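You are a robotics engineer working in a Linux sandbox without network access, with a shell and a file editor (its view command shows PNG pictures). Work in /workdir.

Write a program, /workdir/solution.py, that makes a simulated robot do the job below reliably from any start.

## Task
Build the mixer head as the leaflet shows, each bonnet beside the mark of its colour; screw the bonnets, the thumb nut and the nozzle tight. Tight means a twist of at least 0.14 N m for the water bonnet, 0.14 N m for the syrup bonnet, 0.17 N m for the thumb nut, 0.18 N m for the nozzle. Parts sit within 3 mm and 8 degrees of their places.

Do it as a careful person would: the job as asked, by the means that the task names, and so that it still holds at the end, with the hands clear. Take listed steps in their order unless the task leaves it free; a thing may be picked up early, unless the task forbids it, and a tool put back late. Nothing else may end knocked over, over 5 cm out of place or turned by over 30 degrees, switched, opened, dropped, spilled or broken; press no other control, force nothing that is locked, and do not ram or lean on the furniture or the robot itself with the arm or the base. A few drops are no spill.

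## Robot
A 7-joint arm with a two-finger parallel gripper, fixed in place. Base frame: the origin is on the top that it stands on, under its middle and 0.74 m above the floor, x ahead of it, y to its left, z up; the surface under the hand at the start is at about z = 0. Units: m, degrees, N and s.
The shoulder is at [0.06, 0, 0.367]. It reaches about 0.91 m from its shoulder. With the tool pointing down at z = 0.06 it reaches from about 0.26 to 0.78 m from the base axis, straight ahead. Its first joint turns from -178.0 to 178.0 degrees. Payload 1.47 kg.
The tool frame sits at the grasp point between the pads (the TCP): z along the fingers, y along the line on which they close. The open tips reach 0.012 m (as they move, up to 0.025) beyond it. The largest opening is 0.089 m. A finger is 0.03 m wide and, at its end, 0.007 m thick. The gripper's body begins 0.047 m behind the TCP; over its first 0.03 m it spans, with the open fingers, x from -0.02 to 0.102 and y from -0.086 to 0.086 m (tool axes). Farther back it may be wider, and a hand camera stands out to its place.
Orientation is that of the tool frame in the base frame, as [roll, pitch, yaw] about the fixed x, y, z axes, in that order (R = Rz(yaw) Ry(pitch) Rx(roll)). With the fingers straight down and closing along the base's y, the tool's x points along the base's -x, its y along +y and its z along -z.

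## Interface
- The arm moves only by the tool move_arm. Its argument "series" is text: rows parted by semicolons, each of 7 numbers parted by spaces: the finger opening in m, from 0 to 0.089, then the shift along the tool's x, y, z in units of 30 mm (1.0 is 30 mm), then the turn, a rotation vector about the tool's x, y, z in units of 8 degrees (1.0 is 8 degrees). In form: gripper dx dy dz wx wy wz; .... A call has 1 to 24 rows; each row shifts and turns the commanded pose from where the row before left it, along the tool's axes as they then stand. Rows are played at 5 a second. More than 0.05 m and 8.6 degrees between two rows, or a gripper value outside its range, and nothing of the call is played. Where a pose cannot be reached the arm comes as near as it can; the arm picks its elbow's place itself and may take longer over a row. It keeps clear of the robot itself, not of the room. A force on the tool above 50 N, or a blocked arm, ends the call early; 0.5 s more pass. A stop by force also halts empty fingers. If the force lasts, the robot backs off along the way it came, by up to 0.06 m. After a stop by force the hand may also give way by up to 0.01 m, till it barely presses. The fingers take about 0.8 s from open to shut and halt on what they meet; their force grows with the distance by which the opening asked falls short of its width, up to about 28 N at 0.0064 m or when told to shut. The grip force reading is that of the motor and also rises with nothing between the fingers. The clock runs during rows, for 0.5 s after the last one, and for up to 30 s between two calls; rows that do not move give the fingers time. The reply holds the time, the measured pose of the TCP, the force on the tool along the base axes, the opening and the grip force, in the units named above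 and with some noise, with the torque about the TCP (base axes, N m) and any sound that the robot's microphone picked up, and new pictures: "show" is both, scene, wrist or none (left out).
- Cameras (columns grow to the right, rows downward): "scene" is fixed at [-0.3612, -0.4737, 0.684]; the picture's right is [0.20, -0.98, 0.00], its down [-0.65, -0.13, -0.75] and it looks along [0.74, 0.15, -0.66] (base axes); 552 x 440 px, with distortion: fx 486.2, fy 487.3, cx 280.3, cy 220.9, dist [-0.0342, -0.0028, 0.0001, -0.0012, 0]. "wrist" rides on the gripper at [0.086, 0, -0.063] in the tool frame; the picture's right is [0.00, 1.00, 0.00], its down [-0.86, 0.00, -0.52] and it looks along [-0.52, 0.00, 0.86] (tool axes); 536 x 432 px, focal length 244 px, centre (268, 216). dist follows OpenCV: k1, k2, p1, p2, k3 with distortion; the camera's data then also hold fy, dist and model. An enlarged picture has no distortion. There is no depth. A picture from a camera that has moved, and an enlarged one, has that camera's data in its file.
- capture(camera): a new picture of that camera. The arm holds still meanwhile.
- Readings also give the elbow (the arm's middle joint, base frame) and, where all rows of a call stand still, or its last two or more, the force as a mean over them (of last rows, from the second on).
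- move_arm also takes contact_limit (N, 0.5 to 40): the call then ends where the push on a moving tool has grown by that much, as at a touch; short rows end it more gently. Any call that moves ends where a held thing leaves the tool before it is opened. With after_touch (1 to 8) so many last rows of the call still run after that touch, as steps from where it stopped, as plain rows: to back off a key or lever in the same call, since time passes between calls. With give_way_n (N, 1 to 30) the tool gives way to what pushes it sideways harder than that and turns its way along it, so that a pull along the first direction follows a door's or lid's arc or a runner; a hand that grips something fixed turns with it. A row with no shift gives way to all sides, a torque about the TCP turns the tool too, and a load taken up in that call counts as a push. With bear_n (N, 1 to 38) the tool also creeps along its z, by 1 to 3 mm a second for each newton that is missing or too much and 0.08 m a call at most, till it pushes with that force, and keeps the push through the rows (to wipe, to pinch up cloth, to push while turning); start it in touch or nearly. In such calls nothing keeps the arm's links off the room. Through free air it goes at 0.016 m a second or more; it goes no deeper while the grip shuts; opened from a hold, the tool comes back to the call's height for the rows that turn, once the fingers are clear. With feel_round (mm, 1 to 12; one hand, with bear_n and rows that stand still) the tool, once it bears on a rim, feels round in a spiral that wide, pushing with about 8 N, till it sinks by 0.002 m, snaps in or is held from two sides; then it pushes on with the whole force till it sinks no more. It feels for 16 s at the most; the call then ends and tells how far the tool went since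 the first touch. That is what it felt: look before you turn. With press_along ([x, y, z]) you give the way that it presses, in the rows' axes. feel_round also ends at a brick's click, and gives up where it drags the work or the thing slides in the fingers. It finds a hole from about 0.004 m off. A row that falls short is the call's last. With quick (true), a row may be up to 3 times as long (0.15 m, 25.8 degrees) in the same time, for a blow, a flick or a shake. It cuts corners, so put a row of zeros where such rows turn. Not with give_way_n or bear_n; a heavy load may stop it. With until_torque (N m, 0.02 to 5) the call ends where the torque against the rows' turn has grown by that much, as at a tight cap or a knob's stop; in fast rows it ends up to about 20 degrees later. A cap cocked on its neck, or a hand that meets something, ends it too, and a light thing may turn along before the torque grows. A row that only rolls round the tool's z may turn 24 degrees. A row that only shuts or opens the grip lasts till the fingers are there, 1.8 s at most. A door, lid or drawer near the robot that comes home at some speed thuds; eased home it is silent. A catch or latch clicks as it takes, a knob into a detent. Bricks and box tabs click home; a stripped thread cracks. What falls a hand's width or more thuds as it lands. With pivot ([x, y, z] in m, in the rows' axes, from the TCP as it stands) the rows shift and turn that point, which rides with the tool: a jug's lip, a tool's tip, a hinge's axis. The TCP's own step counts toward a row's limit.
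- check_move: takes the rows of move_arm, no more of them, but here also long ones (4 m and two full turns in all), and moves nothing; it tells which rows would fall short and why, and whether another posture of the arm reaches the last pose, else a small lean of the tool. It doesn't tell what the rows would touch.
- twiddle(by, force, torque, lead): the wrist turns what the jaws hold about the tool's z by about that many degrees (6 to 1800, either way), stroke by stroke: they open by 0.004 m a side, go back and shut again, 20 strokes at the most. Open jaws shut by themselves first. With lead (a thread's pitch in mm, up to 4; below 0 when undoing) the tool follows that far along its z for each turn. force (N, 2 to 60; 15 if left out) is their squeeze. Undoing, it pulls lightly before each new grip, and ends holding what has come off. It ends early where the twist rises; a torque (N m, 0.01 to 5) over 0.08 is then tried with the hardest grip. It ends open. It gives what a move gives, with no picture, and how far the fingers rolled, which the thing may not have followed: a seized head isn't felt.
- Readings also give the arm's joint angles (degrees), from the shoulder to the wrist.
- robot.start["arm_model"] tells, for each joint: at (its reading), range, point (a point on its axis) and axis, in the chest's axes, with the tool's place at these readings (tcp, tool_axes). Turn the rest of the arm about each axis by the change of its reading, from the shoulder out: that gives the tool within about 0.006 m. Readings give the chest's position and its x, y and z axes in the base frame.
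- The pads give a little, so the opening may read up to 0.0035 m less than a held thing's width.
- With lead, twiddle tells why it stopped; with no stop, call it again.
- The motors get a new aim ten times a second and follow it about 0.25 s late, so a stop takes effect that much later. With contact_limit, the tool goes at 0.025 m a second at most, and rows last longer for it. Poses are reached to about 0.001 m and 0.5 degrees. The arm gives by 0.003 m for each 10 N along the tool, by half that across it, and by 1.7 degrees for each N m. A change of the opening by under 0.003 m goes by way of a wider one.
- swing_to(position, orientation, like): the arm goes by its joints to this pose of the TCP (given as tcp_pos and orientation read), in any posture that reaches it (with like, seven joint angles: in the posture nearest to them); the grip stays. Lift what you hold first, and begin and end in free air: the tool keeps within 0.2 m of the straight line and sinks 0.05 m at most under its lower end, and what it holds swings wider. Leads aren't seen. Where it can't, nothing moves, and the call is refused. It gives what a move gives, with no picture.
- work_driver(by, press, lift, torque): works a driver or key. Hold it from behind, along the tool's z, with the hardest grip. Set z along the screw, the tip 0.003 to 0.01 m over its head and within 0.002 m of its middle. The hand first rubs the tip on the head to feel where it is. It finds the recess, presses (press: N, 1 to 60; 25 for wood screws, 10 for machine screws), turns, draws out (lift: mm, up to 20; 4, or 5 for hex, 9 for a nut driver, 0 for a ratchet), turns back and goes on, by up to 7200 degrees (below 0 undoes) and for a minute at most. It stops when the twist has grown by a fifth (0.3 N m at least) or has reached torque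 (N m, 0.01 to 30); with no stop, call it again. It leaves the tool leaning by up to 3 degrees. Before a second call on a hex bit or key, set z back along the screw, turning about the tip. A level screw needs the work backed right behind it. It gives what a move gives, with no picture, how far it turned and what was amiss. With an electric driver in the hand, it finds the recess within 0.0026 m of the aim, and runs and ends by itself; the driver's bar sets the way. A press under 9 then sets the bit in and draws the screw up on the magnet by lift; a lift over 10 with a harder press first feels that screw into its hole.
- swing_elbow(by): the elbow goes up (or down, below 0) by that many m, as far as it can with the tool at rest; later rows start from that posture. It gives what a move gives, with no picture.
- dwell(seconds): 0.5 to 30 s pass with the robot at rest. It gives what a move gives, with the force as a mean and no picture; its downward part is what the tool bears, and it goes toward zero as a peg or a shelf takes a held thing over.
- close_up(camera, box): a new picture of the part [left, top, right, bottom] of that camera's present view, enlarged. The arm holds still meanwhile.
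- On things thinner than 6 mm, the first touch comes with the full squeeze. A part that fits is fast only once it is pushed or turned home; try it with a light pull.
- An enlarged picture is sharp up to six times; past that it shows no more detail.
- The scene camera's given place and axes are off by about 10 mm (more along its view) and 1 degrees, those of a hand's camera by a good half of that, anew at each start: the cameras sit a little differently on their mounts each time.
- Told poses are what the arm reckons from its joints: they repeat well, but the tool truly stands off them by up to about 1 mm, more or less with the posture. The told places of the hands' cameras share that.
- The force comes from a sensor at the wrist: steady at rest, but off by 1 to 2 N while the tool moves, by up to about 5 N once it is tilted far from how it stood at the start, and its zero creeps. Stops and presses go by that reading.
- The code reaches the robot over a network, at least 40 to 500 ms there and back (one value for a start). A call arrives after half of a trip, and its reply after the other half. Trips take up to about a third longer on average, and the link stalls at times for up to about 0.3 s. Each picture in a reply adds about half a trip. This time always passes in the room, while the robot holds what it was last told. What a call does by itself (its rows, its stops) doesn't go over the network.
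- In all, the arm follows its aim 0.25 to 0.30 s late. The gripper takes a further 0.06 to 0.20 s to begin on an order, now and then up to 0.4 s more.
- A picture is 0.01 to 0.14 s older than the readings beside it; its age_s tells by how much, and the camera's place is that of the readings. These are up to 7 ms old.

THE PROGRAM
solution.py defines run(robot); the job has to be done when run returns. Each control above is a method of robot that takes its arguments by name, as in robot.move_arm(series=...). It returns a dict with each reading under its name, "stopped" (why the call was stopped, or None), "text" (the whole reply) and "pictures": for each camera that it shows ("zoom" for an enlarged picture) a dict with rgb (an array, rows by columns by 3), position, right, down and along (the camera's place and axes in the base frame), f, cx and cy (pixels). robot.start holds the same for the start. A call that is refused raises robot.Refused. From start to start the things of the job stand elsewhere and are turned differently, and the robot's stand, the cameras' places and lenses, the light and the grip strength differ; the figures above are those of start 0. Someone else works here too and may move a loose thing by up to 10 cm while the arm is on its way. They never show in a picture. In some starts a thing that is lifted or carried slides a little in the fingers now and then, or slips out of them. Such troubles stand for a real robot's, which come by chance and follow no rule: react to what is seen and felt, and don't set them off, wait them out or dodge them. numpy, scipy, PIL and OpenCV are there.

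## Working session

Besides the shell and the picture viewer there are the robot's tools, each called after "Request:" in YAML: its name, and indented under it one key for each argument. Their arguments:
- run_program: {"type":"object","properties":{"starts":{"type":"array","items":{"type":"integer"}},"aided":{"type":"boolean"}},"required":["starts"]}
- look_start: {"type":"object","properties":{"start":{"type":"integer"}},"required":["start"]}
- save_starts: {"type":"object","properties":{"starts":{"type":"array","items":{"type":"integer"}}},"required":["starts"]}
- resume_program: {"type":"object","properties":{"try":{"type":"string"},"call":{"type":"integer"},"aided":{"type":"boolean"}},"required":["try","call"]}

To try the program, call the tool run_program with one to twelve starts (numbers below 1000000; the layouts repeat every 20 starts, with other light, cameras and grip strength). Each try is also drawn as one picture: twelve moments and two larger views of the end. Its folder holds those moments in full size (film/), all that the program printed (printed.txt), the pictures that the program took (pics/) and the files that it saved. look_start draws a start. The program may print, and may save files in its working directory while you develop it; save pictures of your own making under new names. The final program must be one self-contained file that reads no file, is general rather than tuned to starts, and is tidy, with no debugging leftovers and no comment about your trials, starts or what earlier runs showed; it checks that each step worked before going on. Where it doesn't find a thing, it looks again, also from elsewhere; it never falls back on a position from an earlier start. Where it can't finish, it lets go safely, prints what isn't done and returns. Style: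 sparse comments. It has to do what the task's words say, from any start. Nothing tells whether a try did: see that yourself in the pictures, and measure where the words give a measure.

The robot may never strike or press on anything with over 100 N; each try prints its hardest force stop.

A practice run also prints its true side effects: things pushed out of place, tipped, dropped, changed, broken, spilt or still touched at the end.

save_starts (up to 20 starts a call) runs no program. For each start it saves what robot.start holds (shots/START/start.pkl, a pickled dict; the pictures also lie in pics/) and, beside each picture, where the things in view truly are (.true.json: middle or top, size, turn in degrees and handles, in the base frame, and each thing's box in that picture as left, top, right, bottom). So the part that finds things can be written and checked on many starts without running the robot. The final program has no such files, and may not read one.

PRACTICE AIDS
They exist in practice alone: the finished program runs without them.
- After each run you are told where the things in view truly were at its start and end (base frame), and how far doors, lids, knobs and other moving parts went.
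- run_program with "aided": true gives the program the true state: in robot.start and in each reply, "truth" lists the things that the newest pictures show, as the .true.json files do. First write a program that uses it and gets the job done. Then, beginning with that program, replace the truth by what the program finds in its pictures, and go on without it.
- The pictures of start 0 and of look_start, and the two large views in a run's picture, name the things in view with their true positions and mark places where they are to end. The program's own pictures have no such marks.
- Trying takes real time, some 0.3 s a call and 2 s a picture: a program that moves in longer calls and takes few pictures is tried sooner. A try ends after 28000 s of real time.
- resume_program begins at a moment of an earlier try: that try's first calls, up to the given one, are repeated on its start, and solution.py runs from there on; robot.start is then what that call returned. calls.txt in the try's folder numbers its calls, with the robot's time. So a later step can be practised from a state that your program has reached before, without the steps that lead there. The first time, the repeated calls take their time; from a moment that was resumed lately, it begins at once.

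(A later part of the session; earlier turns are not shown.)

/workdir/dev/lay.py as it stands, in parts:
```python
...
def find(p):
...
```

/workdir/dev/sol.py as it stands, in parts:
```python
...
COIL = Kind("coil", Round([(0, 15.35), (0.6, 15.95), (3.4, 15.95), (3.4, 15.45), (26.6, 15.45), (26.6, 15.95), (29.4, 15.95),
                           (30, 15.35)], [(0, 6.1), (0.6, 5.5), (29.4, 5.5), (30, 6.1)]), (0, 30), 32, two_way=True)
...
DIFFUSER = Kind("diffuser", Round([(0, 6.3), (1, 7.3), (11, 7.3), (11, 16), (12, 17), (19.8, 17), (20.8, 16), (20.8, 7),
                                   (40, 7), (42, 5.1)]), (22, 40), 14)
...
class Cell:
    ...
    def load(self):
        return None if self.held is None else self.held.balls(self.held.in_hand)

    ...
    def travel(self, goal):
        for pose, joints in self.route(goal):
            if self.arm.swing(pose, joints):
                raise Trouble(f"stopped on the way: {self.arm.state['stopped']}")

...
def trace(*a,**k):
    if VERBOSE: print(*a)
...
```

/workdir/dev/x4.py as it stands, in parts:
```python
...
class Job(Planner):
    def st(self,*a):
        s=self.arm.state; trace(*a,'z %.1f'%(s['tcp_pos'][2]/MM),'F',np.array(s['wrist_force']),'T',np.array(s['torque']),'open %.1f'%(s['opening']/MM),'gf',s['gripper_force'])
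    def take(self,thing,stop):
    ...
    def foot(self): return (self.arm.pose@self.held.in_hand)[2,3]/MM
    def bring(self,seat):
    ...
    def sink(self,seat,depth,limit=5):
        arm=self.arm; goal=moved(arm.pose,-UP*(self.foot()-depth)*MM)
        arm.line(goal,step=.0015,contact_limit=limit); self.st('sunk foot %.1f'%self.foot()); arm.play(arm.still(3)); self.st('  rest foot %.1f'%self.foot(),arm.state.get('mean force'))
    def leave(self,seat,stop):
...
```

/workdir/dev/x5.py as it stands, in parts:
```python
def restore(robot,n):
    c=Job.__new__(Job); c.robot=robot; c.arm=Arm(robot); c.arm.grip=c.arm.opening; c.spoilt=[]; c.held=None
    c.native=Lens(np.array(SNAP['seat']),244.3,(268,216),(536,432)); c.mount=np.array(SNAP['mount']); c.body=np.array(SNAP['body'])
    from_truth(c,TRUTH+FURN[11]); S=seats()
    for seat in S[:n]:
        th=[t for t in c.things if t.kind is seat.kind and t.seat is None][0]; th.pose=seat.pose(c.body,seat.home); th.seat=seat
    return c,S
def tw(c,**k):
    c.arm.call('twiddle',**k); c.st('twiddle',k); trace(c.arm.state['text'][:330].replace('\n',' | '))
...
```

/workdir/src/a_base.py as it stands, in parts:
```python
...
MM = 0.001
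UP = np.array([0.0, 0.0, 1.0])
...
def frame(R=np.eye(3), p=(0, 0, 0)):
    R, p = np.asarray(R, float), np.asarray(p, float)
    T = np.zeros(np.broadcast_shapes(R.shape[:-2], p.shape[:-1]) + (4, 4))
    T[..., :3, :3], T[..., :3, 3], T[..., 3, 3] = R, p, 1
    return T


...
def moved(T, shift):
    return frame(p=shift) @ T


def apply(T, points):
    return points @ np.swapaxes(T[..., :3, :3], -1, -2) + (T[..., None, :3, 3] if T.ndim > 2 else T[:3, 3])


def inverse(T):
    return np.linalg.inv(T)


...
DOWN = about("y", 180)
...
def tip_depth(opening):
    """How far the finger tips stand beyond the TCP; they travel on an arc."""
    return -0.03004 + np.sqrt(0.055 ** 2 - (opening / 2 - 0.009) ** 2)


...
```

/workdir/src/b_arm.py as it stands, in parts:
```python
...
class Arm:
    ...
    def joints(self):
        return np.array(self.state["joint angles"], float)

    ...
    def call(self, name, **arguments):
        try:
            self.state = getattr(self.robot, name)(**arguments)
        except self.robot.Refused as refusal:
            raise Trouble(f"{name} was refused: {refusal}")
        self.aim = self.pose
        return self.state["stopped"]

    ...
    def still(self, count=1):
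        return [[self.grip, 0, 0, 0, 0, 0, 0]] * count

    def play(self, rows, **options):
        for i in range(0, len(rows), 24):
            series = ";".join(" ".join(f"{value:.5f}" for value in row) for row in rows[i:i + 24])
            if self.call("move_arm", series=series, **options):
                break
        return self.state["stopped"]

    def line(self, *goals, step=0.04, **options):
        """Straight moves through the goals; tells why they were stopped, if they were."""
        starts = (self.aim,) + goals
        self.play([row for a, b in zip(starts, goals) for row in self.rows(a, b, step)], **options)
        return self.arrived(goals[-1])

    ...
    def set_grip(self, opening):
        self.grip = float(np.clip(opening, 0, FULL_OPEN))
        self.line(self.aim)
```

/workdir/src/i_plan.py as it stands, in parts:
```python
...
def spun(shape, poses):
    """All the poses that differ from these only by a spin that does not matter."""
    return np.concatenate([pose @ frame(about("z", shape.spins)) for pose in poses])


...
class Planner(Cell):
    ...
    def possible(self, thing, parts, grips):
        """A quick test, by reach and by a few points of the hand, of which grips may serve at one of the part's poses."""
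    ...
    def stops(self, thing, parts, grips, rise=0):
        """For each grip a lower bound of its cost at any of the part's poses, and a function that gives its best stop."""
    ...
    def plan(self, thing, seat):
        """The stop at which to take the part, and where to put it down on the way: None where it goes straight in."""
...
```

```bash
cd /workdir && cat src/h_cell.py src/i_plan.py; cat dev/world.py dev/rec.py dev/build.py dev/load.py
```

```text
# ---------------------------------------------------------------- moving about and looking

class Cell:
    """The arm, its hand camera and what is known of the bench."""

    def __init__(self, robot):
        self.robot, self.arm = robot, Arm(robot)
        picture = robot.start["pictures"]["wrist"]
        self.native = Lens(inverse(self.arm.pose) @ camera_pose(picture), picture["f"],
                           (picture["cx"], picture["cy"]), picture["rgb"].shape[1::-1])
        self.mount, self.body, self.furniture, self.things, self.held = np.eye(4), None, [], [], None

    @property
    def seat(self):
        return self.native.pose @ self.mount

    def solids(self, but=()):
        loose = [solid for thing in self.things if thing is not self.held and thing not in but for solid in thing.solids()]
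        return STAND + self.furniture + loose

    def room(self, poses, opening, load=None, but=(), joints=None, limit=0.03):
        """How far the hand, its load and the arm stay from everything at each pose."""
        balls = hand_balls(opening) if load is None else np.vstack([hand_balls(opening), load])
        points, solids = apply(poses, balls[:, :3]), self.solids(but)
        least = np.minimum(clearance(points, balls[:, 3], solids, limit), (points[..., 2] - balls[:, 3]).min(1))
        if joints is not None:
            points = arm_balls(joints)
            least = np.minimum(least, np.minimum(clearance(points, 0.055, solids, limit), points[..., 2].min(1) - 0.055))
        return least

    def load(self):
        return None if self.held is None else self.held.balls(self.held.in_hand)

    def route(self, goal):
        """Poses to swing through so as to come to the goal clear of everything."""
        def clear(a, b, first, last):
            steps = np.linspace(0, 1, int(np.abs(b - a).max() / 2) + 3)
            joints = a + steps[:, None] * (b - a)
            poses = forward(joints)[0]
            room = self.room(poses, self.arm.opening, self.load(), joints=joints)
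            need = np.full(len(steps), 0.018)
            for end, counts in ((0, first), (-1, last)):
                if counts:
                    away = np.linalg.norm(poses[:, :3, 3] - poses[end, :3, 3], axis=1)
                    need = np.minimum(need, room[end] - MM + 0.15 * away)
            return (room >= need).all()

        here, start, finish = self.arm.pose, self.arm.joints, posture(goal)[0][0]
        if clear(start, finish, True, True):
            return [(goal, finish)]
        for height in (0.17, 0.21, 0.26, 0.33, 0.42):
            lifted = []
            for T in (here, goal):
                raised = moved(T, UP * max(0, height - T[2, 3]))
                inward = unit((SHOULDER - T[:3, 3]) * [1, 1, 0])
                tries = np.array([moved(raised, inward * d) for d in (0, 0.03, -0.04, 0.07, -0.1)])
                joints, reached = posture(tries)
                lifted.append((tries[reached.argmax()], joints[reached.argmax()]) if reached.any() else None)
            for vias in (lifted[:1], lifted[1:], lifted):
                if all(via is not None for via in vias):
                    chain = [start] + [joints for _, joints in vias] + [finish]
                    if all(clear(chain[i], chain[i + 1], i == 0, i == len(vias)) for i in range(len(vias) + 1)):
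                        return vias + [(goal, finish)]
        raise Trouble("no clear way")

    def travel(self, goal):
        for pose, joints in self.route(goal):
            if self.arm.swing(pose, joints):
                raise Trouble(f"stopped on the way: {self.arm.state['stopped']}")

    def sight(self, target, distance, slant=0, toward=None, roll=None):
        """A free pose whose camera looks at the target, about slant degrees off the vertical."""
        yaw, pitch, side, scale = grid(span(0, 340, 20), (-30, -15, 0, 15, 27, 42, 57), (-25, 0, 25), (1, 1.25)).T
        R = about("z", yaw) @ DOWN @ about("y", pitch) @ about("x", side)
        look = R @ self.seat[:3, :3] @ unit(np.array([0, -0.08, 1]))
        poses = frame(R, target - look * (distance * scale)[:, None] - R @ self.seat[:3, 3])
        joints, reached = posture(poses)
        cost = ((angle(look, -UP) - slant) / 15) ** 2 + 6 * (scale - 1) + (joints[:, 4] / 70) ** 2
        cost += np.abs((joints - self.arm.joints) * [1.5, 1.5, 0, 1, 1, 1, 0.8]).max(1) / 60
        if toward is not None:
            cost += (angle(-look * [1, 1, 0], toward) / 40) ** 2
        if roll is not None:
            cost += ((joints[:, 6] - roll) / 20) ** 2 + (side / 20) ** 2
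        order = np.flatnonzero(reached)[np.argsort(cost[reached])]
        for batch in np.array_split(order, len(order) // 16 + 1):
            if len(batch):
                free = self.room(poses[batch], self.arm.opening, self.load(), joints=joints[batch]) > 0.02
                if free.any():
                    return poses[batch[free.argmax()]]
        raise Trouble("no place to look from")

    def shoot(self, points, least=0.0):
        """An enlarged picture that holds the points."""
        lens = self.native
        pixels = Lens(self.arm.pose @ self.seat, lens.f, lens.middle, lens.size).project(points)
        low, high = pixels.min(0), pixels.max(0)
        half = lens.size / 2 * np.clip(max(((high - low) / lens.size).max(), least), 1 / 6, 0.95)
        middle = np.clip((low + high) / 2, half, lens.size - half)
        box = np.clip(np.r_[middle - half, middle + half], 0, np.tile(lens.size, 2))
        try:
            picture = self.robot.close_up(camera="wrist", box=box.tolist())["pictures"]["zoom"]
        except self.robot.Refused as refusal:
            raise Trouble(f"no picture: {refusal}")
        tool = camera_pose(picture) @ inverse(lens.pose)
        view = View(picture, self.mount, finger_solids(tool, self.arm.opening))
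        view.tool = tool
        return view

    def around(self, point, radius):
        """Corners of a square that faces the camera."""
        axes = (self.arm.pose @ self.seat)[:3, :2]
        return point + grid((-radius, radius), (-0.8 * radius, 0.8 * radius)) @ axes.T

    def find_body(self):
        for camera in ("wrist", "scene"):
            found = find_labels(View(self.robot.start["pictures"][camera]))
            if found:
                return found[1]
        here = self.arm.pose[:3, 3]
        for bearing, out in grid((0, 25, -25, 50, -50), (0.5, 0.4)):
            spot = about("z", heading(here) + bearing) @ [out, 0, 0]
            self.travel(self.sight(spot, 0.48, 10))
            found = find_labels(self.shoot(spot[None], 0.7))
            if found:
                return found[1]
        raise Trouble("the valve body was not found")

    def calibrate(self):
        """Finds the body, and with it how the hand camera really sits."""
        self.body = self.find_body()
        self.furniture = [block(self.body, (-520, 520), (-250, 250), (0, 95)), wall(self.body)] + leaflet_zone(self.body)
        sign = np.sign(self.arm.joints[6]) or 1
        views, labels = [], []
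        for roll, distance, slant in ((135, 0.31, 12), (45, 0.26, 31), (-45, 0.24, 40), (-135, 0.27, 31),
                                      (0, 0.3, 10), (90, 0.33, 20), (-90, 0.33, 20)):
            middle = apply(self.body, np.array([0, 0, DECK * MM]))
            self.travel(self.sight(middle, distance, slant, roll=sign * roll))
            view = self.shoot(self.around(middle, 0.135 if views else 0.19))
            found = find_labels(view)
            if found:
                views.append(view)
                labels.append(found[0])
                self.body = found[1] if len(views) == 1 else self.body
            if len(views) >= 4:
                mount, body, miss = fit_mount(views, labels, self.body)
                trace("calibrated", mount[:3, 3] / MM, body[:2, 3] / MM, heading(body[:3, 0]), miss, mount=mount, body=body)
                if miss < 0.6:
                    self.mount, self.body = mount, body
                    return views
        raise Trouble("the valve body could not be measured")

    def survey(self):
        views = []
        spots = apply(self.body, grid(span(-0.38, 0.38, 0.19), (-0.1, 0.11), [0.02]))
        order = np.argsort(heading(spots - SHOULDER))
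        for spot in spots[order[::-1] if self.arm.joints[0] > heading(self.body[:3, 3]) else order]:
            try:
                self.travel(self.sight(spot, 0.34, 10))
                views.append(self.shoot(self.around(spot, 0.2)))
            except Trouble as trouble:
                trace("survey", trouble)
        return views


def leaflet_zone(body):
    """Where the leaflet may stand, till it has been seen."""
    return [block(body, (-360, 360), (170 + 0.4 * z, 600), (z, z + 55)) for z in range(0, 270, 55)]


def wall(body):
    """The wall behind the leaflet and the robot."""
    return block(body, (-1500, 1500), (max(430, inverse(body)[1, 3] / MM + 150), 1500), (0, 1500))


# ---------------------------------------------------------------- choosing grips

GAP = 0.005
LIFT = 0.06
LEANS = (0, 15, -15, 30, -30, 45, -45, 60, -60, 75, -75, 90, -90, 110, -110, 130, -130)


def pad_share(kind, grips):
    """How much of the part's gripping band lies on the pads, as a share of what is enough, and how far off their middle."""
    p = apply(inverse(grips), kind.band) / MM
    x, back = np.abs(p[..., 0]), tip_depth(kind.width) / MM - p[..., 2]
    on = (np.hypot(np.maximum(x - 10, 0), np.maximum(4.3 - back, 0)) < 4) & (back < 38)
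    return np.minimum(on.mean(1) / kind.enough, 1), np.abs((p[..., 0] * on).sum(1)) / np.maximum(on.sum(1), 1)


def grips_of(kind, lean, centred):
    """Tool poses in the part's frame, the fingers leaning by so many degrees from its axis, and a cost for each."""
    R = DOWN @ about("y", lean)
    depths = span(-16, 30, 1) if lean else np.r_[span(-12, 0, 1), span(0.3, 3.3, 0.5), span(4, 30, 1)]
    offsets = np.array([0, 4, 8, 12, 17] + [22, 27] * isinstance(kind.shape, Plate))
    across, deep = grid([0] if centred else np.r_[offsets, -offsets[1:]], depths).T * MM
    grips = frame(R, kind.band.mean(0) - np.stack([across, 0 * deep, tip_depth(kind.width) - deep], 1) @ R.T)
    share, aside = pad_share(kind, grips)
    balls = hand_balls(kind.width + 4 * MM)
    good = (share > 0.35) & (clearance(apply(grips, balls[:, :3]), balls[:, 3], kind.shape.solids(np.eye(4))) > MM / 2)
    cost = 8 * (1 - share) ** 2 + 2 * (1 - share) + (aside / 9) ** 2 + (abs(lean) / 40) ** 2 + 0.3 * bool(lean)
    order = np.flatnonzero(good)[np.argsort(cost[good], kind="stable")]
    return grips[order], cost[order]


def spun(shape, poses):
    """All the poses that differ from these only by a spin that does not matter."""
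    return np.concatenate([pose @ frame(about("z", shape.spins)) for pose in poses])


class Stop:
    """A pose of the hand at a part or at its place, with the way straight out of it."""

    def __init__(self, cost, tool, part, way):
        self.cost, self.tool, self.part, self.way = cost, tool, part, way


class Planner(Cell):
    def __init__(self, robot):
        super().__init__(robot)
        self.spoilt = []

    def strain(self, tools, thing):
        """A cost for having the hand at these poses, round the part; infinite where it cannot be."""
        cost = np.full(len(tools), np.inf)
        joints, reached = posture(tools)
        live = np.flatnonzero(reached)
        for opening, arm in ((thing.kind.width + 2 * GAP, True), (thing.kind.width, False)):
            if len(live):
                room = self.room(tools[live], opening, but=[thing], joints=joints[live] if arm else None, limit=3 * MM)
                live, room = live[room > 0.55 * MM], room[room > 0.55 * MM]
        if len(live):
            tools, joints = tools[live], joints[live]
            above = self.room(moved(tools, 6 * MM * UP), thing.kind.width + 2 * GAP, but=[thing], joints=joints, limit=6 * MM)
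            margin = np.minimum(joints - JOINT_LOW, JOINT_HIGH - joints).min(1)
            cost[live] = (1.2 * (1 - room / (3 * MM)) ** 2 + 4 * (1 - above / (6 * MM)) ** 2 + 6 * tools[:, 2, 1] ** 2
                          + np.maximum(1 - margin / 20, 0) + (joints[:, 4] / 90) ** 2 + (joints[:, 6] / 400) ** 2)
            for tool in self.spoilt:
                turned = Rotation.from_matrix(tool[:3, :3].T @ tools[:, :3, :3]).magnitude()
                cost[live] += 4 * (turned < 0.5) * (np.linalg.norm(tools[:, :3, 3] - tool[:3, 3], axis=1) < 0.03)
        return cost

    def way_out(self, tool, part, thing, rise):
        """A free straight way for the hand and the part; straight up by rise from a seat."""
        back = -tool[:3, 2]
        ways = [UP * rise] if rise else [LIFT * unit(way) for way in (UP, UP + back, back + 0.2 * UP) if unit(way)[2] > 0.2]
        steps = np.linspace(0, 1, 13)
        for way in ways:
            tools = np.array([moved(tool, step * way) for step in steps])
            joints, reached = posture(tools)
            if reached.all() and np.abs(np.diff(joints, axis=0)).max() < 8:
                balls = hand_balls(thing.kind.width + 2 * GAP)
                own = clearance(apply(tools, balls[:, :3]), balls[:, 3], thing.kind.shape.solids(part))
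                room = np.minimum(own, self.room(tools, thing.kind.width + 2 * GAP, but=[thing], joints=joints))
                load = thing.balls(inverse(tool) @ part)
                free = np.ones(1) if rise else clearance(apply(tools, load[:, :3]), 0, self.solids([thing]))
                if room.min() >= min(room[0] - 0.1 * MM, 2 * MM) and free.min() >= min(free[0] - MM, MM):
                    return way
        return None

    def possible(self, thing, parts, grips):
        """A quick test, by reach and by a few points of the hand, of which grips may serve at one of the part's poses."""
        tools = spun(thing.kind.shape, parts)[None] @ grips[:, None]
        ends = [grips[:, 2, 3].argmin(), 0, grips[:, 2, 3].argmax()]
        tools = tools[:, posture(tools[ends])[1].reshape(3, -1).any(0)]
        if not tools.size:
            return np.zeros(len(grips), bool)
        balls = hand_balls(thing.kind.width)
        balls = balls[(balls[:, 3] > 0.02) | (np.abs(np.abs(balls[:, 0]) - 13.9 * MM) < 1e-5)]
        points = apply(tools.reshape(-1, 4, 4), balls[:, :3])
        room = np.minimum(clearance(points, balls[:, 3], self.solids([thing]), MM), (points[..., 2] - balls[:, 3]).min(1))
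        return (room > MM / 2).reshape(len(grips), -1).any(1)

    def stops(self, thing, parts, grips, rise=0):
        """For each grip a lower bound of its cost at any of the part's poses, and a function that gives its best stop."""
        parts = spun(thing.kind.shape, parts)
        tools = parts[None] @ grips[:, None]
        costs = self.strain(tools.reshape(-1, 4, 4), thing).reshape(len(grips), -1)

        def best(i):
            for j in np.argsort(costs[i])[:6]:
                way = self.way_out(tools[i, j], parts[j], thing, rise) if costs[i, j] < np.inf else None
                if way is not None:
                    return Stop(costs[i, j], tools[i, j], parts[j], way)
            return None

        return costs.min(1), best

    def transfer(self, thing, targets, rise=0, leans=LEANS, centred=False):
        """The best grip that serves both where the part is and at a target: the stop at the part, and the whole cost."""
        shape = thing.kind.shape
        sources = [thing.pose] + [turned_over(shape, thing.pose)] * thing.kind.two_way
        sources = [levelled(shape, source) for source in sources]
        choice, least = None, np.inf
        for lean in leans:
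            grips, costs = grips_of(thing.kind, lean, centred)
            if len(grips) and costs[0] + 0.5 < least:
                live = self.possible(thing, sources, grips)
                live[live] = live.any() and self.possible(thing, targets, grips[live])
                for batch in np.array_split(np.flatnonzero(live), live.sum() // 12 + 1)[:6]:
                    if len(batch) and costs[batch[0]] + 0.5 < least:
                        taking, take = self.stops(thing, sources, grips[batch])
                        putting, put = self.stops(thing, targets, grips[batch], rise)
                        bounds = costs[batch] + taking + putting
                        for k in np.argsort(bounds)[:4]:
                            first = take(k) if bounds[k] < least else None
                            second = first and put(k)
                            if second and costs[batch[k]] + first.cost + second.cost < least:
                                choice, least = first, costs[batch[k]] + first.cost + second.cost
        return choice, least

    def free_spots(self, thing):
        """Places on the bare bench with room round them, the handiest first."""
        spots = apply(self.body, grid(span(-0.42, 0.42, 0.015), span(-0.17, 0.17, 0.015), [0]))
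        room = clearance(spots[:, None] + [[0, 0, 0.01], [0, 0, 0.09]], 0, self.solids([thing]), 0.09) - thing.kind.shape.radius
        out = np.linalg.norm((spots - SHOULDER)[:, :2], axis=1)
        cost = -room / 0.02 + ((out - 0.45) / 0.13) ** 4 + np.linalg.norm(spots - self.body[:3, 3], axis=1) / 0.3
        cost += 3 * (np.linalg.norm((spots - thing.middle)[:, :2], axis=1) < 0.04)
        chosen = []
        for spot in spots[room > 0.012][np.argsort(cost[room > 0.012])]:
            if len(chosen) < 4 and all(np.linalg.norm(spot - other) > 0.08 for other in chosen):
                chosen.append(spot)
        return chosen

    def resting(self, thing, spot, upright):
        """The part standing at a spot, or lying there with its top toward the robot."""
        shape = thing.kind.shape
        if upright or isinstance(shape, Plate):
            return [flat(*spot[:2], yaw) for yaw in ((0, 45, 90, 135) if isinstance(shape, Plate) else (0,))]
        turns = [about("z", heading(SHOULDER - spot) + aside) @ about("y", 90) for aside in (0, 50, -50)]
        return [frame(R, spot + UP * shape.radius - R @ shape.middle) for R in turns]

    def seating(self, seat):
        """The pose at which a part is let go at its seat, and how far above that it hovers."""
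        height = seat.home + seat.drop
        return [seat.pose(self.body, height)], (max(seat.entry + 9, 64) - height) * MM

    def plan(self, thing, seat):
        """The stop at which to take the part, and where to put it down on the way: None where it goes straight in."""
        screwed = seat is not None and seat.torque is not None
        direct, least = (None, np.inf) if seat is None else self.transfer(
            thing, *self.seating(seat), (0,) if screwed else LEANS, screwed)
        best = direct, None
        for upright, extra in ((True, 4), (False, 9)):
            for spot in self.free_spots(thing) if least > extra + 2 else ():
                targets = self.resting(thing, spot, upright)
                stop, cost = self.transfer(thing, targets)
                if cost + extra < least:
                    best, least = (stop, targets), cost + extra
                if cost < 5:
                    break
        return (*best, least)
# truth -> model, for offline planner tests and aided runs
NAMES={'ceramic sleeve':SLEEVE,'flow piston':PISTON,'spring':SPRING,'solenoid coil':COIL,'coil yoke':YOKE,'nozzle seal':SEAL,'diffuser':DIFFUSER,'water bonnet':WATER,'syrup bonnet':SYRUP,'thumb nut':NUT,'nozzle':NOZZLE}
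def from_truth(c,truth,axis=lambda t:t['yaw']-90):
    c.things=[]; c.furniture=body_solids(c.body)+[wall(c.body)]; leaf=leaflet_zone(c.body)
    for t in truth:
        k=NAMES.get(t['name']); p=np.array(t['centre'])
        if k:
            R=about('z',axis(t))@about('y',t['tilt']) if t['tilt'] else about('z',t['yaw'])
            c.things.append(Thing(k,frame(R,p-R@k.shape.middle)))
            if k is YOKE: c.things[-1].pose[2,3]=.02
            if k is SEAL: c.things[-1].pose[2,3]=.02
        elif 'board' in t['name']:
            c.furniture+=(BLACK_BOARD if 'reg' in t['name'] else GREY_BOARD).solids(flat(*p[:2],t['yaw']))
        else:
            T=flat(*p[:2],t['yaw']); leaf=[block(T,(-210,210),(-97+z*.6,97),(z,z+22)) for z in range(0,265,22)]
    c.furniture+=leaf
import pickle as _pk, time as _tm, traceback as _tb
_LOG=[]; _TXT=[]
def trace(*a,**k):
    with np.printoptions(precision=2,suppress=True,linewidth=250):
        _TXT.append('[%d p%d %.0fs] '%(_Rec.calls,_Rec.pics,_Rec.t)+' '.join(('%.2f'%x if isinstance(x,float) else str(x)) for x in a))
    if k: _LOG.append(('data',a[0],k,_Rec.pics))
class _Rec:
    calls=0; pics=0; t=0.0
    def __init__(s,r): s._r=r; s.start=r.start; s.Refused=r.Refused; _LOG.append(('start',{k:v for k,v in r.start.items() if k!='pictures'}))
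    def __getattr__(s,n):
        def f(**k):
            t=_tm.time(); _Rec.calls+=1
            try: r=getattr(s._r,n)(**k)
            except s.Refused as e: _LOG.append(('refused',n,k,str(e))); trace('REFUSED',n,e); raise
            if r.get('pictures'): _Rec.pics+=1
            _Rec.t=r.get('time_s',_Rec.t); s.truth=r.get('truth',getattr(s,'truth',None))
            _LOG.append(('call',n,k,{a:b for a,b in r.items() if a!='pictures'},{c:{a:b for a,b in p.items() if a!='rgb'} for c,p in (r.get('pictures') or {}).items()},_Rec.pics,_tm.time()-t))
            if r.get('stopped'): trace('   stop:',r['stopped'][:150])
            return r
        return f
_run=run
def run(robot):
    t=_tm.time(); c=_tm.process_time()
    try: _run(_Rec(robot))
    except Exception: trace(_tb.format_exc()); print(_tb.format_exc()[-600:])
    finally:
        print('real %.0f cpu %.0f pics %d'%(_tm.time()-t,_tm.process_time()-c,_Rec.pics))
        _pk.dump(_LOG,open('log.pkl','wb')); open('trace.txt','w').write('\n'.join(_TXT)+'\n')
import sys,glob,os
os.chdir('/workdir')
# usage: build.py [final] [extra files...]
args=sys.argv[1:]; final='final' in args
s=''.join(open(f).read() for f in sorted(glob.glob('src/*.py')))
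if final:
    s=''.join(l for l in s.splitlines(True) if not l.strip().startswith('trace('))
else:
    for f in args: s+='\n'+open(f).read()
    s+='\n'+open('dev/rec.py').read()
open('solution.py','w').write(s)
open('dev/sol.py','w').write(''.join(open(f).read() for f in sorted(glob.glob('src/*.py')))+'\ndef trace(*a,**k):\n    if VERBOSE: print(*a)\nVERBOSE=False\n')
import pickle,cv2,numpy as np,glob,json
from sol import *
from sheet import sheet
np.set_printoptions(precision=2,suppress=True,linewidth=220)
class Run:
    def __init__(s,name):
        s.dir=f'/workdir/runs/{name}'; s.log=pickle.load(open(s.dir+'/log.pkl','rb')); s.start=s.log[0][1]
        s.data=[l for l in s.log if l[0]=='data']; s.meta={}; op=s.start['opening']; s.state={}
        st=s.start; s.files=[f for f in sorted(glob.glob(s.dir+'/pics/*.png'),key=lambda f:int(f.split('/')[-1].split('_')[0])) if not f.split('/')[-1].startswith('000_')]
        for l in s.log:
            if l[0]=='call':
                if 'opening' in l[3]: st=l[3]
                if l[4]: s.meta[l[5]]=list(l[4].items())[0]; s.state[l[5]]=st
        c=[d for d in s.data if d[1]=='calibrated']
        if c: s.mount,s.body,s.ncal=c[-1][2]['mount'],c[-1][2]['body'],c[-1][3]
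        else: s.mount=np.eye(4)
        j=json.load(open(s.dir+'/pics/000_wrist.json')); p0={k:np.array(v) if isinstance(v,list) else v for k,v in j.items()}
        T=frame(Rotation.from_euler('xyz',s.start['orientation'],degrees=True).as_matrix(),s.start['tcp_pos']); s.seat0=inverse(T)@camera_pose(p0)
    def picture(s,i):
        cam,p=s.meta[i]; p=dict(p); p['rgb']=cv2.imread(s.files[i-1])[:,:,::-1].copy(); return p
    def view(s,i):
        p=s.picture(i); tool=camera_pose(p)@inverse(s.seat0); v=View(p,s.mount,finger_solids(tool,s.state[i]['opening'])); v.tool=tool; return v
def dots(v,pts,scale=1,col=(0,255,0),im=None):
    if im is None: im=cv2.resize(v.rgb,None,fx=scale,fy=scale,interpolation=cv2.INTER_CUBIC)
    for u in v.project(pts):
        q=((u+.5)*scale-.5).round().astype(int); cv2.circle(im,(int(q[0]),int(q[1])),1,col,-1)
    return im
```

Request:
resume_program:
  try: "009_start11"
  call: 123
  aided: true

```text
start 11: the program ran to its end; ended at 497 s after 62 calls; force stops 0; side effects: none; picture: runs/010_start11/film.png
truly, at the start (base frame, m): ceramic sleeve middle [0.779, 0.189, 0.017], turned -25.0 degrees; flow piston middle [0.532, 0.466, 0.022], turned 53.0 degrees; spring middle [0.301, 0.453, 0.01], turned -34.0 degrees; solenoid coil middle [0.307, 0.398, 0.015], turned 13.0 degrees; ceramic sleeve middle [0.349, 0.154, 0.017], turned 84.0 degrees; flow piston middle [0.55, 0.19, 0.022], turned 153.0 degrees; spring middle [0.631, 0.138, 0.01], turned 15.0 degrees; solenoid coil middle [0.285, 0.198, 0.015], turned 36.0 degrees; coil yoke middle [0.027, 0.359, 0.022], turned 163.0 degrees; nozzle seal middle [0.133, 0.319, 0.023], turned 163.0 degrees; diffuser middle [0.053, 0.47, 0.021], turned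 -135.0 degrees; water bonnet middle [0.608, 0.26, 0.041], turned -28.0 degrees; syrup bonnet middle [0.478, 0.209, 0.029], turned -161.0 degrees; thumb nut middle [0.109, 0.487, 0.008], turned -68.0 degrees; nozzle middle [0.42, 0.45, 0.035], turned -72.0 degrees; mixer head leaflet middle [0.389, -0.012, 0.133], turned -174.0 degrees
truly, at the end (base frame, m): solenoid coil middle [0.307, 0.398, 0.015], turned 13.0 degrees; solenoid coil middle [0.285, 0.198, 0.015], turned 36.0 degrees; coil yoke middle [0.027, 0.359, 0.022], turned 163.0 degrees; nozzle seal middle [0.133, 0.319, 0.023], turned 163.0 degrees; diffuser middle [0.053, 0.47, 0.021], turned -135.0 degrees; water bonnet middle [0.416, 0.325, 0.07], turned 167.0 degrees; syrup bonnet middle [0.284, 0.325, 0.069], turned -129.0 degrees; thumb nut middle [0.109, 0.487, 0.008], turned -68.0 degrees; nozzle middle [0.42, 0.45, 0.035], turned -72.0 degrees; nozzle parts board middle [0.052, 0.286, 0.01], turned 163.0 degrees; mixer head leaflet middle [0.389, -0.012, 0.133], turned -174.0 degrees; regulator parts board middle [0.628, 0.33, 0.006], turned -178.0 degrees
real 479 cpu 1 pics 13
```

```bash
cd /workdir && cat runs/010_start11/trace.txt | cut -c1-420; ls runs/010_start11 runs/010_start11/pics
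```

```text
[0 p0 0s] ===== water bonnet 0.00 True
[3 p1 224s] hover water bonnet [-0.63  0.7  -0.03] tilt 0.10 lean 0.10
[6 p1 232s] down [0.34 0.21 0.28] z 52.2 F [-0.1  0.  -0.2] T [ 0.   -0.03  0.  ] open 43.2 gf 0.10
[7 p1 233s] shut z 52.2 F [ 0.   0.3 -0.3] T [-0.06 -0.03  0.  ] open 32.8 gf 23.80
[8 p1 235s] lifted z 111.7 F [-0.5  0.2 -0.9] T [-0.05 -0.07 -0.01] open 32.8 gf 24.00
[11 p2 239s] in hand [-0.36 -0.26  0.24] [-0.16  0.01  0.  ]
[12 p3 239s] body [ 0.12 -0.22  0.39]
[13 p3 242s] miss [ 0.15 -0.39  4.54]
[14 p3 243s] entry [ 0.15 -0.19  0.14] z 134.4 F [ 0.   0.  -0.5] T [-0.01 -0.02  0.  ] open 32.8 gf 24.30
[16 p3 249s]    stop: stopped in row 12: the force on the tool changed by as much as was asked; the commanded pose now lies on the row's line, as far along as the tool got
[16 p3 249s] sunk foot 45.2 z 85.2 F [-0.7 -0.1  0.3] T [-0.02 -0.02  0.01] open 32.8 gf 23.50
[17 p3 251s]   rest foot 45.2 [-2.03, 0.3, 0.39] z 85.2 F [-2.6  0.4  0.4] T [-0.01 -0.02 -0.01] open 32.8 gf 24.00
[18 p3 253s] borne foot 45.2 z 85.2 F [-5.2 -1.7  7.5] T [-0.07  0.01  0.  ] open 32.8 gf 24.00
[19 p3 262s] twiddle {'by': 180, 'lead': 2, 'torque': 0.2} z 81.6 F [-0.4 -0.1 -0.2] T [ 0.02 -0.08  0.  ] open 49.3 gf 0.10
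[19 p3 262s] time_s: 262.0 | tcp_pos: [0.4161, 0.3258, 0.0816] | orientation: [179.7, 0.0, -135.1] | wrist_force: [-0.4, -0.1, -0.2] | mean force: [-0.91, -0.07, 0.4] | torque: [0.02, -0.08, 0.0] | opening: 0.0493 | gripper_force: 0.1 | joint angles: [72.8, 32.5, -29.0, 123.9, 31.3, 30.7, 155.3] | elbow: [0.1421, 0.18, 0.5891] | chest position: [-0.0002, 0.0002
[20 p4 262s] cap [-66.08 -19.91  43.98] 0.22
[21 p4 287s] twiddle {'by': 180, 'lead': 2, 'torque': 0.2} z 80.4 F [ 0.   0.  -0.2] T [ 0.01 -0.01  0.  ] open 48.7 gf 0.10
[21 p4 287s] time_s: 286.9 | tcp_pos: [0.4153, 0.3258, 0.0804] | orientation: [-180.0, 0.0, -135.2] | wrist_force: [0.0, 0.0, -0.2] | mean force: [-0.05, 0.07, -0.2] | torque: [0.01, -0.01, 0.0] | opening: 0.0487 | gripper_force: 0.1 | joint angles: [72.1, 32.4, -28.1, 124.1, 30.1, 30.2, 156.4] | elbow: [0.1441, 0.1789, 0.5899] | chest position: [-0.0002, 0.000
[22 p5 287s] cap [-65.9  -20.05  42.92] 0.25
[23 p5 312s] twiddle {'by': 180, 'lead': 2, 'torque': 0.2} z 79.6 F [-0.3  0.4 -0.2] T [-0.06 -0.06  0.  ] open 48.7 gf 0.10
[23 p5 312s] time_s: 312.1 | tcp_pos: [0.4152, 0.3258, 0.0796] | orientation: [-179.8, -0.2, -134.9] | wrist_force: [-0.3, 0.4, -0.2] | mean force: [-0.27, 0.16, -0.21] | torque: [-0.06, -0.06, 0.0] | opening: 0.0487 | gripper_force: 0.1 | joint angles: [71.5, 32.4, -27.5, 124.0, 29.0, 30.1, 157.0] | elbow: [0.1451, 0.1782, 0.5901] | chest position: [-0.0002, 0
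[24 p6 312s] cap [-66.21 -20.1   42.53] 0.21
[25 p6 337s] twiddle {'by': 180, 'lead': 2, 'torque': 0.2} z 78.7 F [-0.3  0.1 -0.3] T [ 0.   -0.06 -0.01] open 48.7 gf 0.00
[25 p6 337s] time_s: 337.3 | tcp_pos: [0.4152, 0.3257, 0.0787] | orientation: [179.8, -0.2, -134.9] | wrist_force: [-0.3, 0.1, -0.3] | mean force: [-0.11, 0.35, -0.37] | torque: [0.0, -0.06, -0.01] | opening: 0.0487 | gripper_force: 0.0 | joint angles: [70.3, 32.3, -26.4, 124.0, 28.9, 30.0, 156.9] | elbow: [0.148, 0.1769, 0.59] | chest position: [-0.0002, 0.000
[26 p7 337s] cap [-66.01 -20.16  41.47] 0.22
[27 p7 363s] twiddle {'by': 180, 'lead': 2, 'torque': 0.2} z 77.7 F [-0.5  0.1 -0.4] T [-0.01 -0.09  0.  ] open 48.7 gf 0.20
[27 p7 363s] time_s: 362.7 | tcp_pos: [0.4154, 0.3256, 0.0777] | orientation: [179.5, -0.4, -135.1] | wrist_force: [-0.5, 0.1, -0.4] | mean force: [-0.33, 0.05, -0.4] | torque: [-0.01, -0.09, 0.0] | opening: 0.0487 | gripper_force: 0.2 | joint angles: [69.4, 32.3, -25.7, 123.8, 28.7, 30.1, 157.0] | elbow: [0.1502, 0.176, 0.589] | chest position: [-0.0002, 0.000
[28 p8 363s] cap [-65.25 -19.31  42.15] 2.19
[29 p8 365s] open z 77.7 F [-0.2  0.1 -0.7] T [-0.02 -0.05  0.  ] open 42.9 gf 0.00
[31 p9 367s] left water bonnet [-66.96 -21.24  38.75] 2.44
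[31 p9 367s] ===== syrup bonnet 0.00 True
[35 p10 375s] hover syrup bonnet [-0.74  0.1  -0.29] tilt 0.07 lean 0.07
[38 p10 382s] down [ 0.03 -0.29  0.04] z 39.7 F [-0.3  0.3 -0.3] T [-0.03 -0.06  0.  ] open 42.9 gf 0.10
[39 p10 383s] shut z 39.9 F [-0.2  0.1 -0.2] T [-0.02 -0.04  0.  ] open 32.5 gf 23.90
[40 p10 386s] lifted z 99.4 F [-0.3  0.  -0.6] T [ 0.01 -0.06 -0.01] open 32.5 gf 24.00
[44 p11 390s] in hand [ 0.02 -0.3  -0.28] [ 0.08  0.19 -0.  ]
[45 p12 390s] body [ 0.2  -0.25  0.24]
[46 p12 393s] miss [ 0.19 -0.03  4.05]
[47 p12 394s] entry [0.29 0.37 0.05] z 133.6 F [-0.3 -0.1 -0.9] T [ 0.01 -0.04  0.01] open 32.5 gf 24.10
[49 p12 400s]    stop: stopped in row 11: the force on the tool changed by as much as was asked; the commanded pose now lies on the row's line, as far along as the tool got
[49 p12 400s] sunk foot 45.2 z 84.6 F [-0.5  0.1 -0.2] T [-0.06  0.    0.02] open 32.5 gf 24.00
[50 p12 402s]   rest foot 45.2 [-2.09, 0.82, -0.06] z 84.6 F [-2.6  1.   0.1] T [-0.05 -0.05  0.02] open 32.5 gf 24.30
[51 p12 405s] borne foot 45.2 z 84.6 F [-4.2 -1.4  7.7] T [-0.16  0.03  0.03] open 32.5 gf 24.20
[52 p12 407s] turned foot 45.1 22.50 z 84.5 F [-4.4 -0.7  5.2] T [-0.06 -0.04  0.03] open 32.5 gf 23.60
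[53 p12 409s] turned foot 44.9 48.80 z 84.3 F [-4.2 -0.5  5.5] T [-0.14 -0.07  0.02] open 32.5 gf 23.80
[54 p12 411s] turned foot 44.7 74.70 z 84.1 F [-3.1  0.7  4.7] T [-0.11  0.05  0.02] open 32.5 gf 23.80
[55 p12 413s] turned foot 44.6 100.80 z 84.0 F [-4.  -0.1  7.3] T [-0.1  -0.02  0.03] open 32.5 gf 23.30
[56 p12 415s] turned foot 44.5 126.70 z 83.9 F [-3.2  0.8  5.1] T [-0.07 -0.03  0.03] open 32.5 gf 23.60
[57 p12 417s] turned foot 44.4 152.50 z 83.8 F [-3.4  0.5  5. ] T [-0.11  0.    0.03] open 31.9 gf 23.30
[58 p12 467s] twiddle {'by': 720, 'lead': 2, 'torque': 0.2} z 81.0 F [-0.1  0.2 -0.4] T [-0.03 -0.03 -0.01] open 48.4 gf 0.00
[58 p12 467s] time_s: 467.4 | tcp_pos: [0.2831, 0.3248, 0.081] | orientation: [179.6, 0.5, -119.8] | wrist_force: [-0.1, 0.2, -0.4] | mean force: [-0.33, 0.19, -0.51] | torque: [-0.03, -0.03, -0.01] | opening: 0.0484 | gripper_force: 0.0 | joint angles: [86.0, 20.4, -26.3, 143.5, 28.3, 19.8, 154.2] | elbow: [0.0928, 0.1437, 0.625] | chest position: [-0.0002, 0.0
[59 p12 492s]    stop: the twist at the wrist rose to the torque asked for
[59 p12 492s] twiddle {'by': 720, 'lead': 2, 'torque': 0.2} z 80.1 F [-0.1  0.2 -0.5] T [-0.02 -0.03  0.  ] open 48.4 gf 0.00
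[59 p12 492s] time_s: 492.1 | tcp_pos: [0.2832, 0.3254, 0.0801] | orientation: [-179.8, 0.6, -55.5] | wrist_force: [-0.1, 0.2, -0.5] | mean force: [-0.16, 0.2, -0.52] | torque: [-0.02, -0.03, 0.0] | opening: 0.0484 | gripper_force: 0.0 | joint angles: [73.9, 18.8, -15.7, 144.1, 17.8, 18.1, 97.6] | elbow: [0.1132, 0.133, 0.628] | chest position: [-0.0002, 0.0002,
[60 p12 494s] open z 80.1 F [ 0.   0.  -0.6] T [ 0.   -0.02  0.  ] open 43.2 gf 0.00
[62 p13 496s] left syrup bonnet [ 66.52 -20.18  40.3 ] 0.16
runs/010_start11:
calls.txt
film
film.png
log.pkl
pics
printed.txt
solution.py
trace.txt

runs/010_start11/pics:
157_zoom.json
157_zoom.png
166_zoom.json
166_zoom.png
168_zoom.json
168_zoom.png
177_zoom.json
177_zoom.png
180_zoom.json
180_zoom.png
183_zoom.json
183_zoom.png
186_zoom.json
186_zoom.png
189_zoom.json
189_zoom.png
192_zoom.json
192_zoom.png
196_zoom.json
196_zoom.png
206_zoom.json
206_zoom.png
207_zoom.json
207_zoom.png
227_zoom.json
227_zoom.png
```

```bash
cd /workdir
cd dev && python3 -c "
import pickle
L=pickle.load(open('../runs/010_start11/log.pkl','rb'))
for l in L:
    if l[0]=='call' and l[1]=='twiddle':
        t=l[3]['text']; print(l[2], [k for k in l[3] if k not in ('text',)] if 0 else '', t[t.find('chest axes'):].replace('\n',' | ')[60:700]); 
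print([k for k in l[3]])
for l in L:
    if l[0]=='call' and l[1]=='twiddle': print({k:v for k,v in l[3].items() if k not in ('text','truth','chest axes','chest position','elbow')}); break
"; cat ../runs/010_start11/printed.txt | head -20; tail -15 ../runs/010_start11/calls.txt | cut -c1-200
```

```text
{'by': 180, 'lead': 2, 'torque': 0.2}  0]] | fingers rolled: 180.0 | strokes: 2
{'by': 180, 'lead': 2, 'torque': 0.2}  0]] | fingers rolled: 180.0 | strokes: 3
{'by': 180, 'lead': 2, 'torque': 0.2}  0]] | fingers rolled: 180.0 | strokes: 3
{'by': 180, 'lead': 2, 'torque': 0.2}  0]] | fingers rolled: 180.0 | strokes: 3
{'by': 180, 'lead': 2, 'torque': 0.2}  0]] | fingers rolled: 180.0 | strokes: 3
{'by': 720, 'lead': 2, 'torque': 0.2}  0]] | fingers rolled: 720.0 | strokes: 5
{'by': 720, 'lead': 2, 'torque': 0.2}  0]] | fingers rolled: 159.0 | strokes: 3 | stopped: the twist at the wrist rose to the torque asked for
real 479 cpu 1 pics 13
171 397.3 s move_arm
172 400.4 s move_arm
173 402.1 s move_arm
174 404.7 s move_arm
175 406.7 s move_arm
176 408.7 s move_arm
177 410.7 s move_arm
178 412.7 s move_arm
179 414.7 s move_arm
180 416.7 s move_arm
181 467.4 s twiddle
182 492.1 s twiddle
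183 493.5 s move_arm
184 495.6 s move_arm
185 496.2 s close_upTraceback (most recent call last):
  File "<string>", line 7, in <module>
    print([k for k in l[3]])
                      ~^^^
TypeError: 'int' object is not iterable
```

View /workdir/runs/010_start11/film.png

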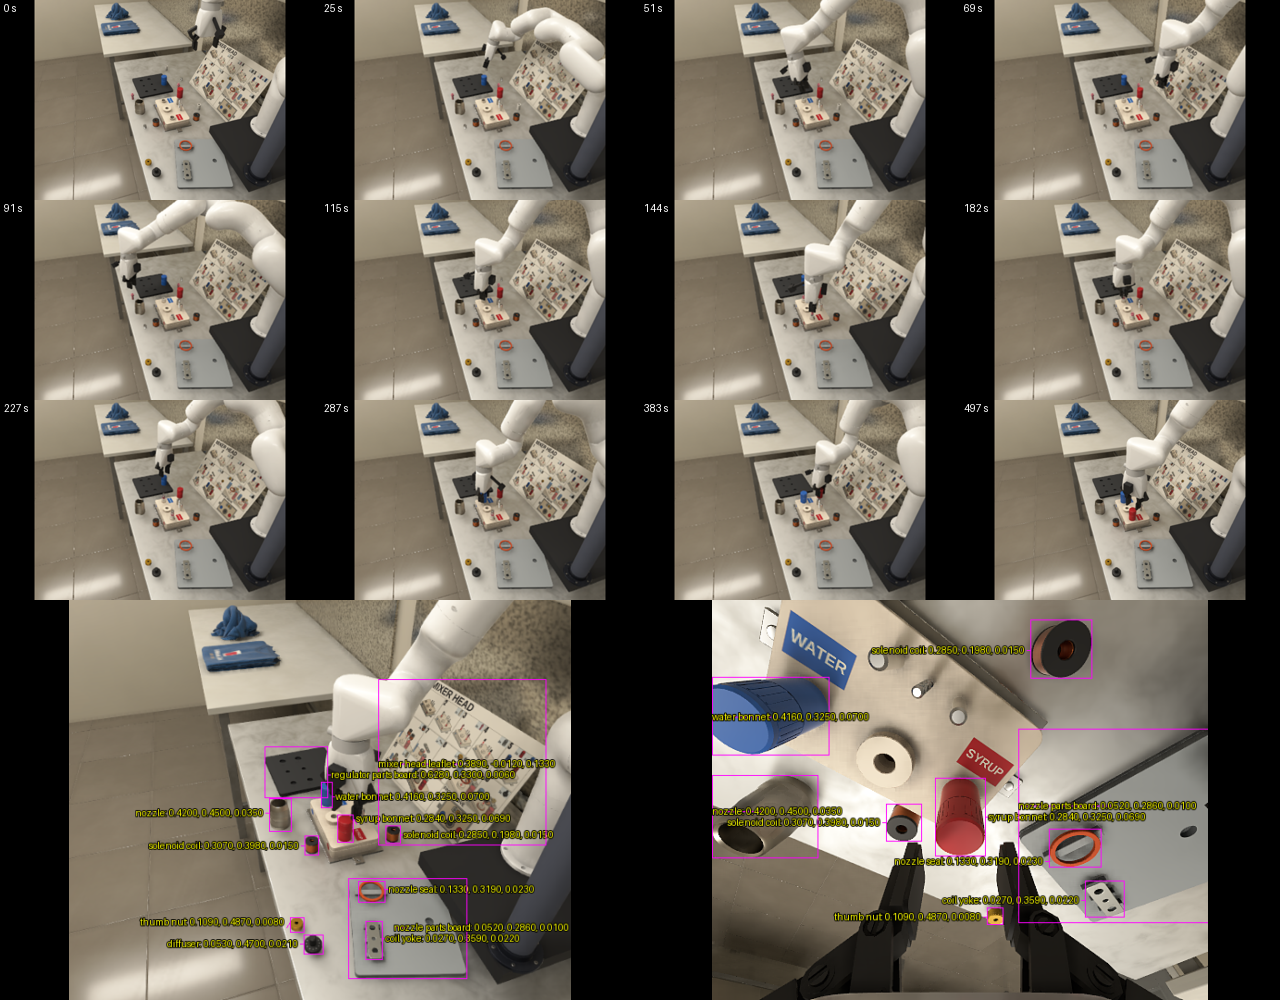

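```bash
cd /workdir && python3 - <<'E'
import re
s=open('src/i_plan.py').read()
s=s.replace('''                live = self.possible(thing, sources, grips)
''','''                live = self.possible(thing, sources, grips)
                if centred:
                    tools = spun(shape, targets)[None] @ grips[:, None]
                    room = self.room(tools.reshape(-1, 4, 4), thing.kind.width + STROKE_GAP, but=[thing], limit=3 * MM)
                    live &= room.reshape(len(grips), -1).min(1) > 2 * MM
''')
s=s.replace("GAP = 0.005\n","GAP = 0.005\nSTROKE_GAP = 0.016\n")
open('src/i_plan.py','w').write(s)
E
cp dev/x5.py dev/x5_old.py
python3 - <<'E'
s=open('/workdir/dev/x5_old.py').read()
s=s[:s.index('def tw(c')]
open('/workdir/dev/x5.py','w').write(s)
E
cat > dev/x6.py <<'E'
def tw(c,**k):
    c.arm.call('twiddle',**k); t=c.arm.state['text']; c.st('twiddle',k,c.arm.joints,t[t.find('fingers rolled'):].replace('\n',' | '))
def roll(c,deg,step=24,**k):
    n=int(np.ceil(abs(deg)/step)); return c.arm.play([[c.arm.grip,0,0,0,0,0,deg/n/8]]*n,**k)
def own(c,kind,strokes,lead):
    arm=c.arm
    for k in range(strokes):
        z=c.foot(); q=arm.joints[6]
        s=roll(c,135-q,12,bear_n=3,until_torque=.08); c.st('stroke %.0f foot %.2f -> %.2f'%(arm.joints[6]-q,z,c.foot()),arm.joints)
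        if s: return
        arm.play(arm.still(2),bear_n=1)
        arm.set_grip(kind.width+.008); roll(c,-135-arm.joints[6]); arm.set_grip(kind.width-.01)
def curve(c,n,step=2):
    arm=c.arm
    for k in range(n):
        s=arm.play([[arm.grip,0,0,0,0,0,step/8]]); trace('  curve',arm.joints[6],arm.state['torque'],arm.state['opening'],arm.state.get('sound'),[l for l in arm.state['text'].split('\n') if 'sound' in l])
def run(robot):
    c,S=restore(robot,8); arm=c.arm
    for seat in S[8:]:
        th=[t for t in c.things if t.kind is seat.kind and t.seat is None][0]
        stop,tg,cost=c.plan(th,seat); trace('=====',seat.kind.name,cost,tg is None,'tip above foot',(apply(inverse(stop.part)@stop.tool,UP*tip_depth(th.kind.width))/MM))
        c.take(th,stop); stop=c.bring(seat)
        if seat.torque:
            c.sink(seat,seat.home-2); arm.play(arm.still(5),bear_n=4); c.st('borne foot %.1f'%c.foot())
            own(c,seat.kind,9,1); 
            arm.set_grip(th.kind.width+.008); roll(c,-60-arm.joints[6]); arm.set_grip(th.kind.width-.01); curve(c,6)
            tw(c,by=150,lead=1,torque=.27); arm.set_grip(th.kind.width-.01); curve(c,8,1)
        else:
            c.sink(seat,seat.home-(3 if seat.kind in (COIL,DIFFUSER) else -1))
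        c.leave(seat,stop)
    seat=S[6]; th=[t for t in c.things if t.seat is seat][0]; c.local=c.body
    stop=c.stops(th,[th.pose],frame(DOWN,(0,0,.048))[None],.05)[1](0); arm.set_grip(.043); c.travel(moved(stop.tool,stop.way)); arm.line(stop.tool,step=.008,contact_limit=5)
    roll(c,-135-arm.joints[6]); tw(c,by=260,lead=2,torque=.21); roll(c,-100-arm.joints[6]); arm.set_grip(.02); curve(c,25)
    arm.set_grip(.043); arm.line(moved(arm.pose,UP*.1))
E
python3 dev/build.py dev/world.py dev/tab.py dev/snap.py dev/x4.py dev/x5.py dev/x6.py && grep -n "" runs/010_start11/calls.txt | tail -3
```

```text
183:183 493.5 s move_arm
184:184 495.6 s move_arm
185:185 496.2 s close_up
```

Request:
resume_program:
  try: "010_start11"
  call: 184
  aided: true

```text
start 11: the program ran to its end; ended at 812 s after 152 calls; force stops 0; side effects: mh seal is still touched; picture: runs/011_start11/film.png
truly, at the start (base frame, m): ceramic sleeve middle [0.779, 0.189, 0.017], turned -25.0 degrees; flow piston middle [0.532, 0.466, 0.022], turned 53.0 degrees; spring middle [0.301, 0.453, 0.01], turned -34.0 degrees; solenoid coil middle [0.307, 0.398, 0.015], turned 13.0 degrees; ceramic sleeve middle [0.349, 0.154, 0.017], turned 84.0 degrees; flow piston middle [0.55, 0.19, 0.022], turned 153.0 degrees; spring middle [0.631, 0.138, 0.01], turned 15.0 degrees; solenoid coil middle [0.285, 0.198, 0.015], turned 36.0 degrees; coil yoke middle [0.027, 0.359, 0.022], turned 163.0 degrees; nozzle seal middle [0.133, 0.319, 0.023], turned 163.0 degrees; diffuser middle [0.053, 0.47, 0.021], turned -135.0 degrees; water bonnet middle [0.608, 0.26, 0.041], turned -28.0 degrees; syrup bonnet middle [0.478, 0.209, 0.029], turned -161.0 degrees; thumb nut middle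 [0.109, 0.487, 0.008], turned -68.0 degrees; nozzle middle [0.42, 0.45, 0.035], turned -72.0 degrees; mixer head leaflet middle [0.389, -0.012, 0.133], turned -174.0 degrees
truly, at the end (base frame, m): solenoid coil middle [0.375, 0.265, 0.055], turned -32.0 degrees; coil yoke middle [0.35, 0.265, 0.072], turned 0.0 degrees; nozzle seal middle [0.134, 0.319, 0.082], turned 163.0 degrees; diffuser middle [0.053, 0.47, 0.021], turned -135.0 degrees; water bonnet middle [0.416, 0.325, 0.07], turned 167.0 degrees; syrup bonnet middle [0.284, 0.325, 0.069], turned -129.0 degrees; thumb nut middle [0.35, 0.265, 0.082], turned -6.0 degrees; nozzle middle [0.42, 0.45, 0.035], turned -72.0 degrees; nozzle parts board middle [0.052, 0.286, 0.01], turned 163.0 degrees; mixer head leaflet middle [0.389, -0.012, 0.133], turned -174.0 degrees
(most recent call last):
  File "solution.py", line 1266, in run
    try: _run(_Rec(robot))
         ~~~~^^^^^^^^^^^^^
  File "solution.py", line 1229, in run
    c.take(th,stop); stop=c.bring(seat)
                          ~~~~~~~^^^^^^
  File "solution.py", line 1176, in bring
    self.travel(moved(stop.tool,stop.way))
    ~~~~~~~~~~~^^^^^^^^^^^^^^^^^^^^^^^^^^^
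  File "solution.py", line 818, in travel
    for pose, joints in self.route(goal):
                        ~~~~~~~~~~^^^^^^
  File "solution.py", line 815, in route
    raise Trouble("no clear way")
<run_path>.Trouble: no clear way

real 572 cpu 2 pics 17
```

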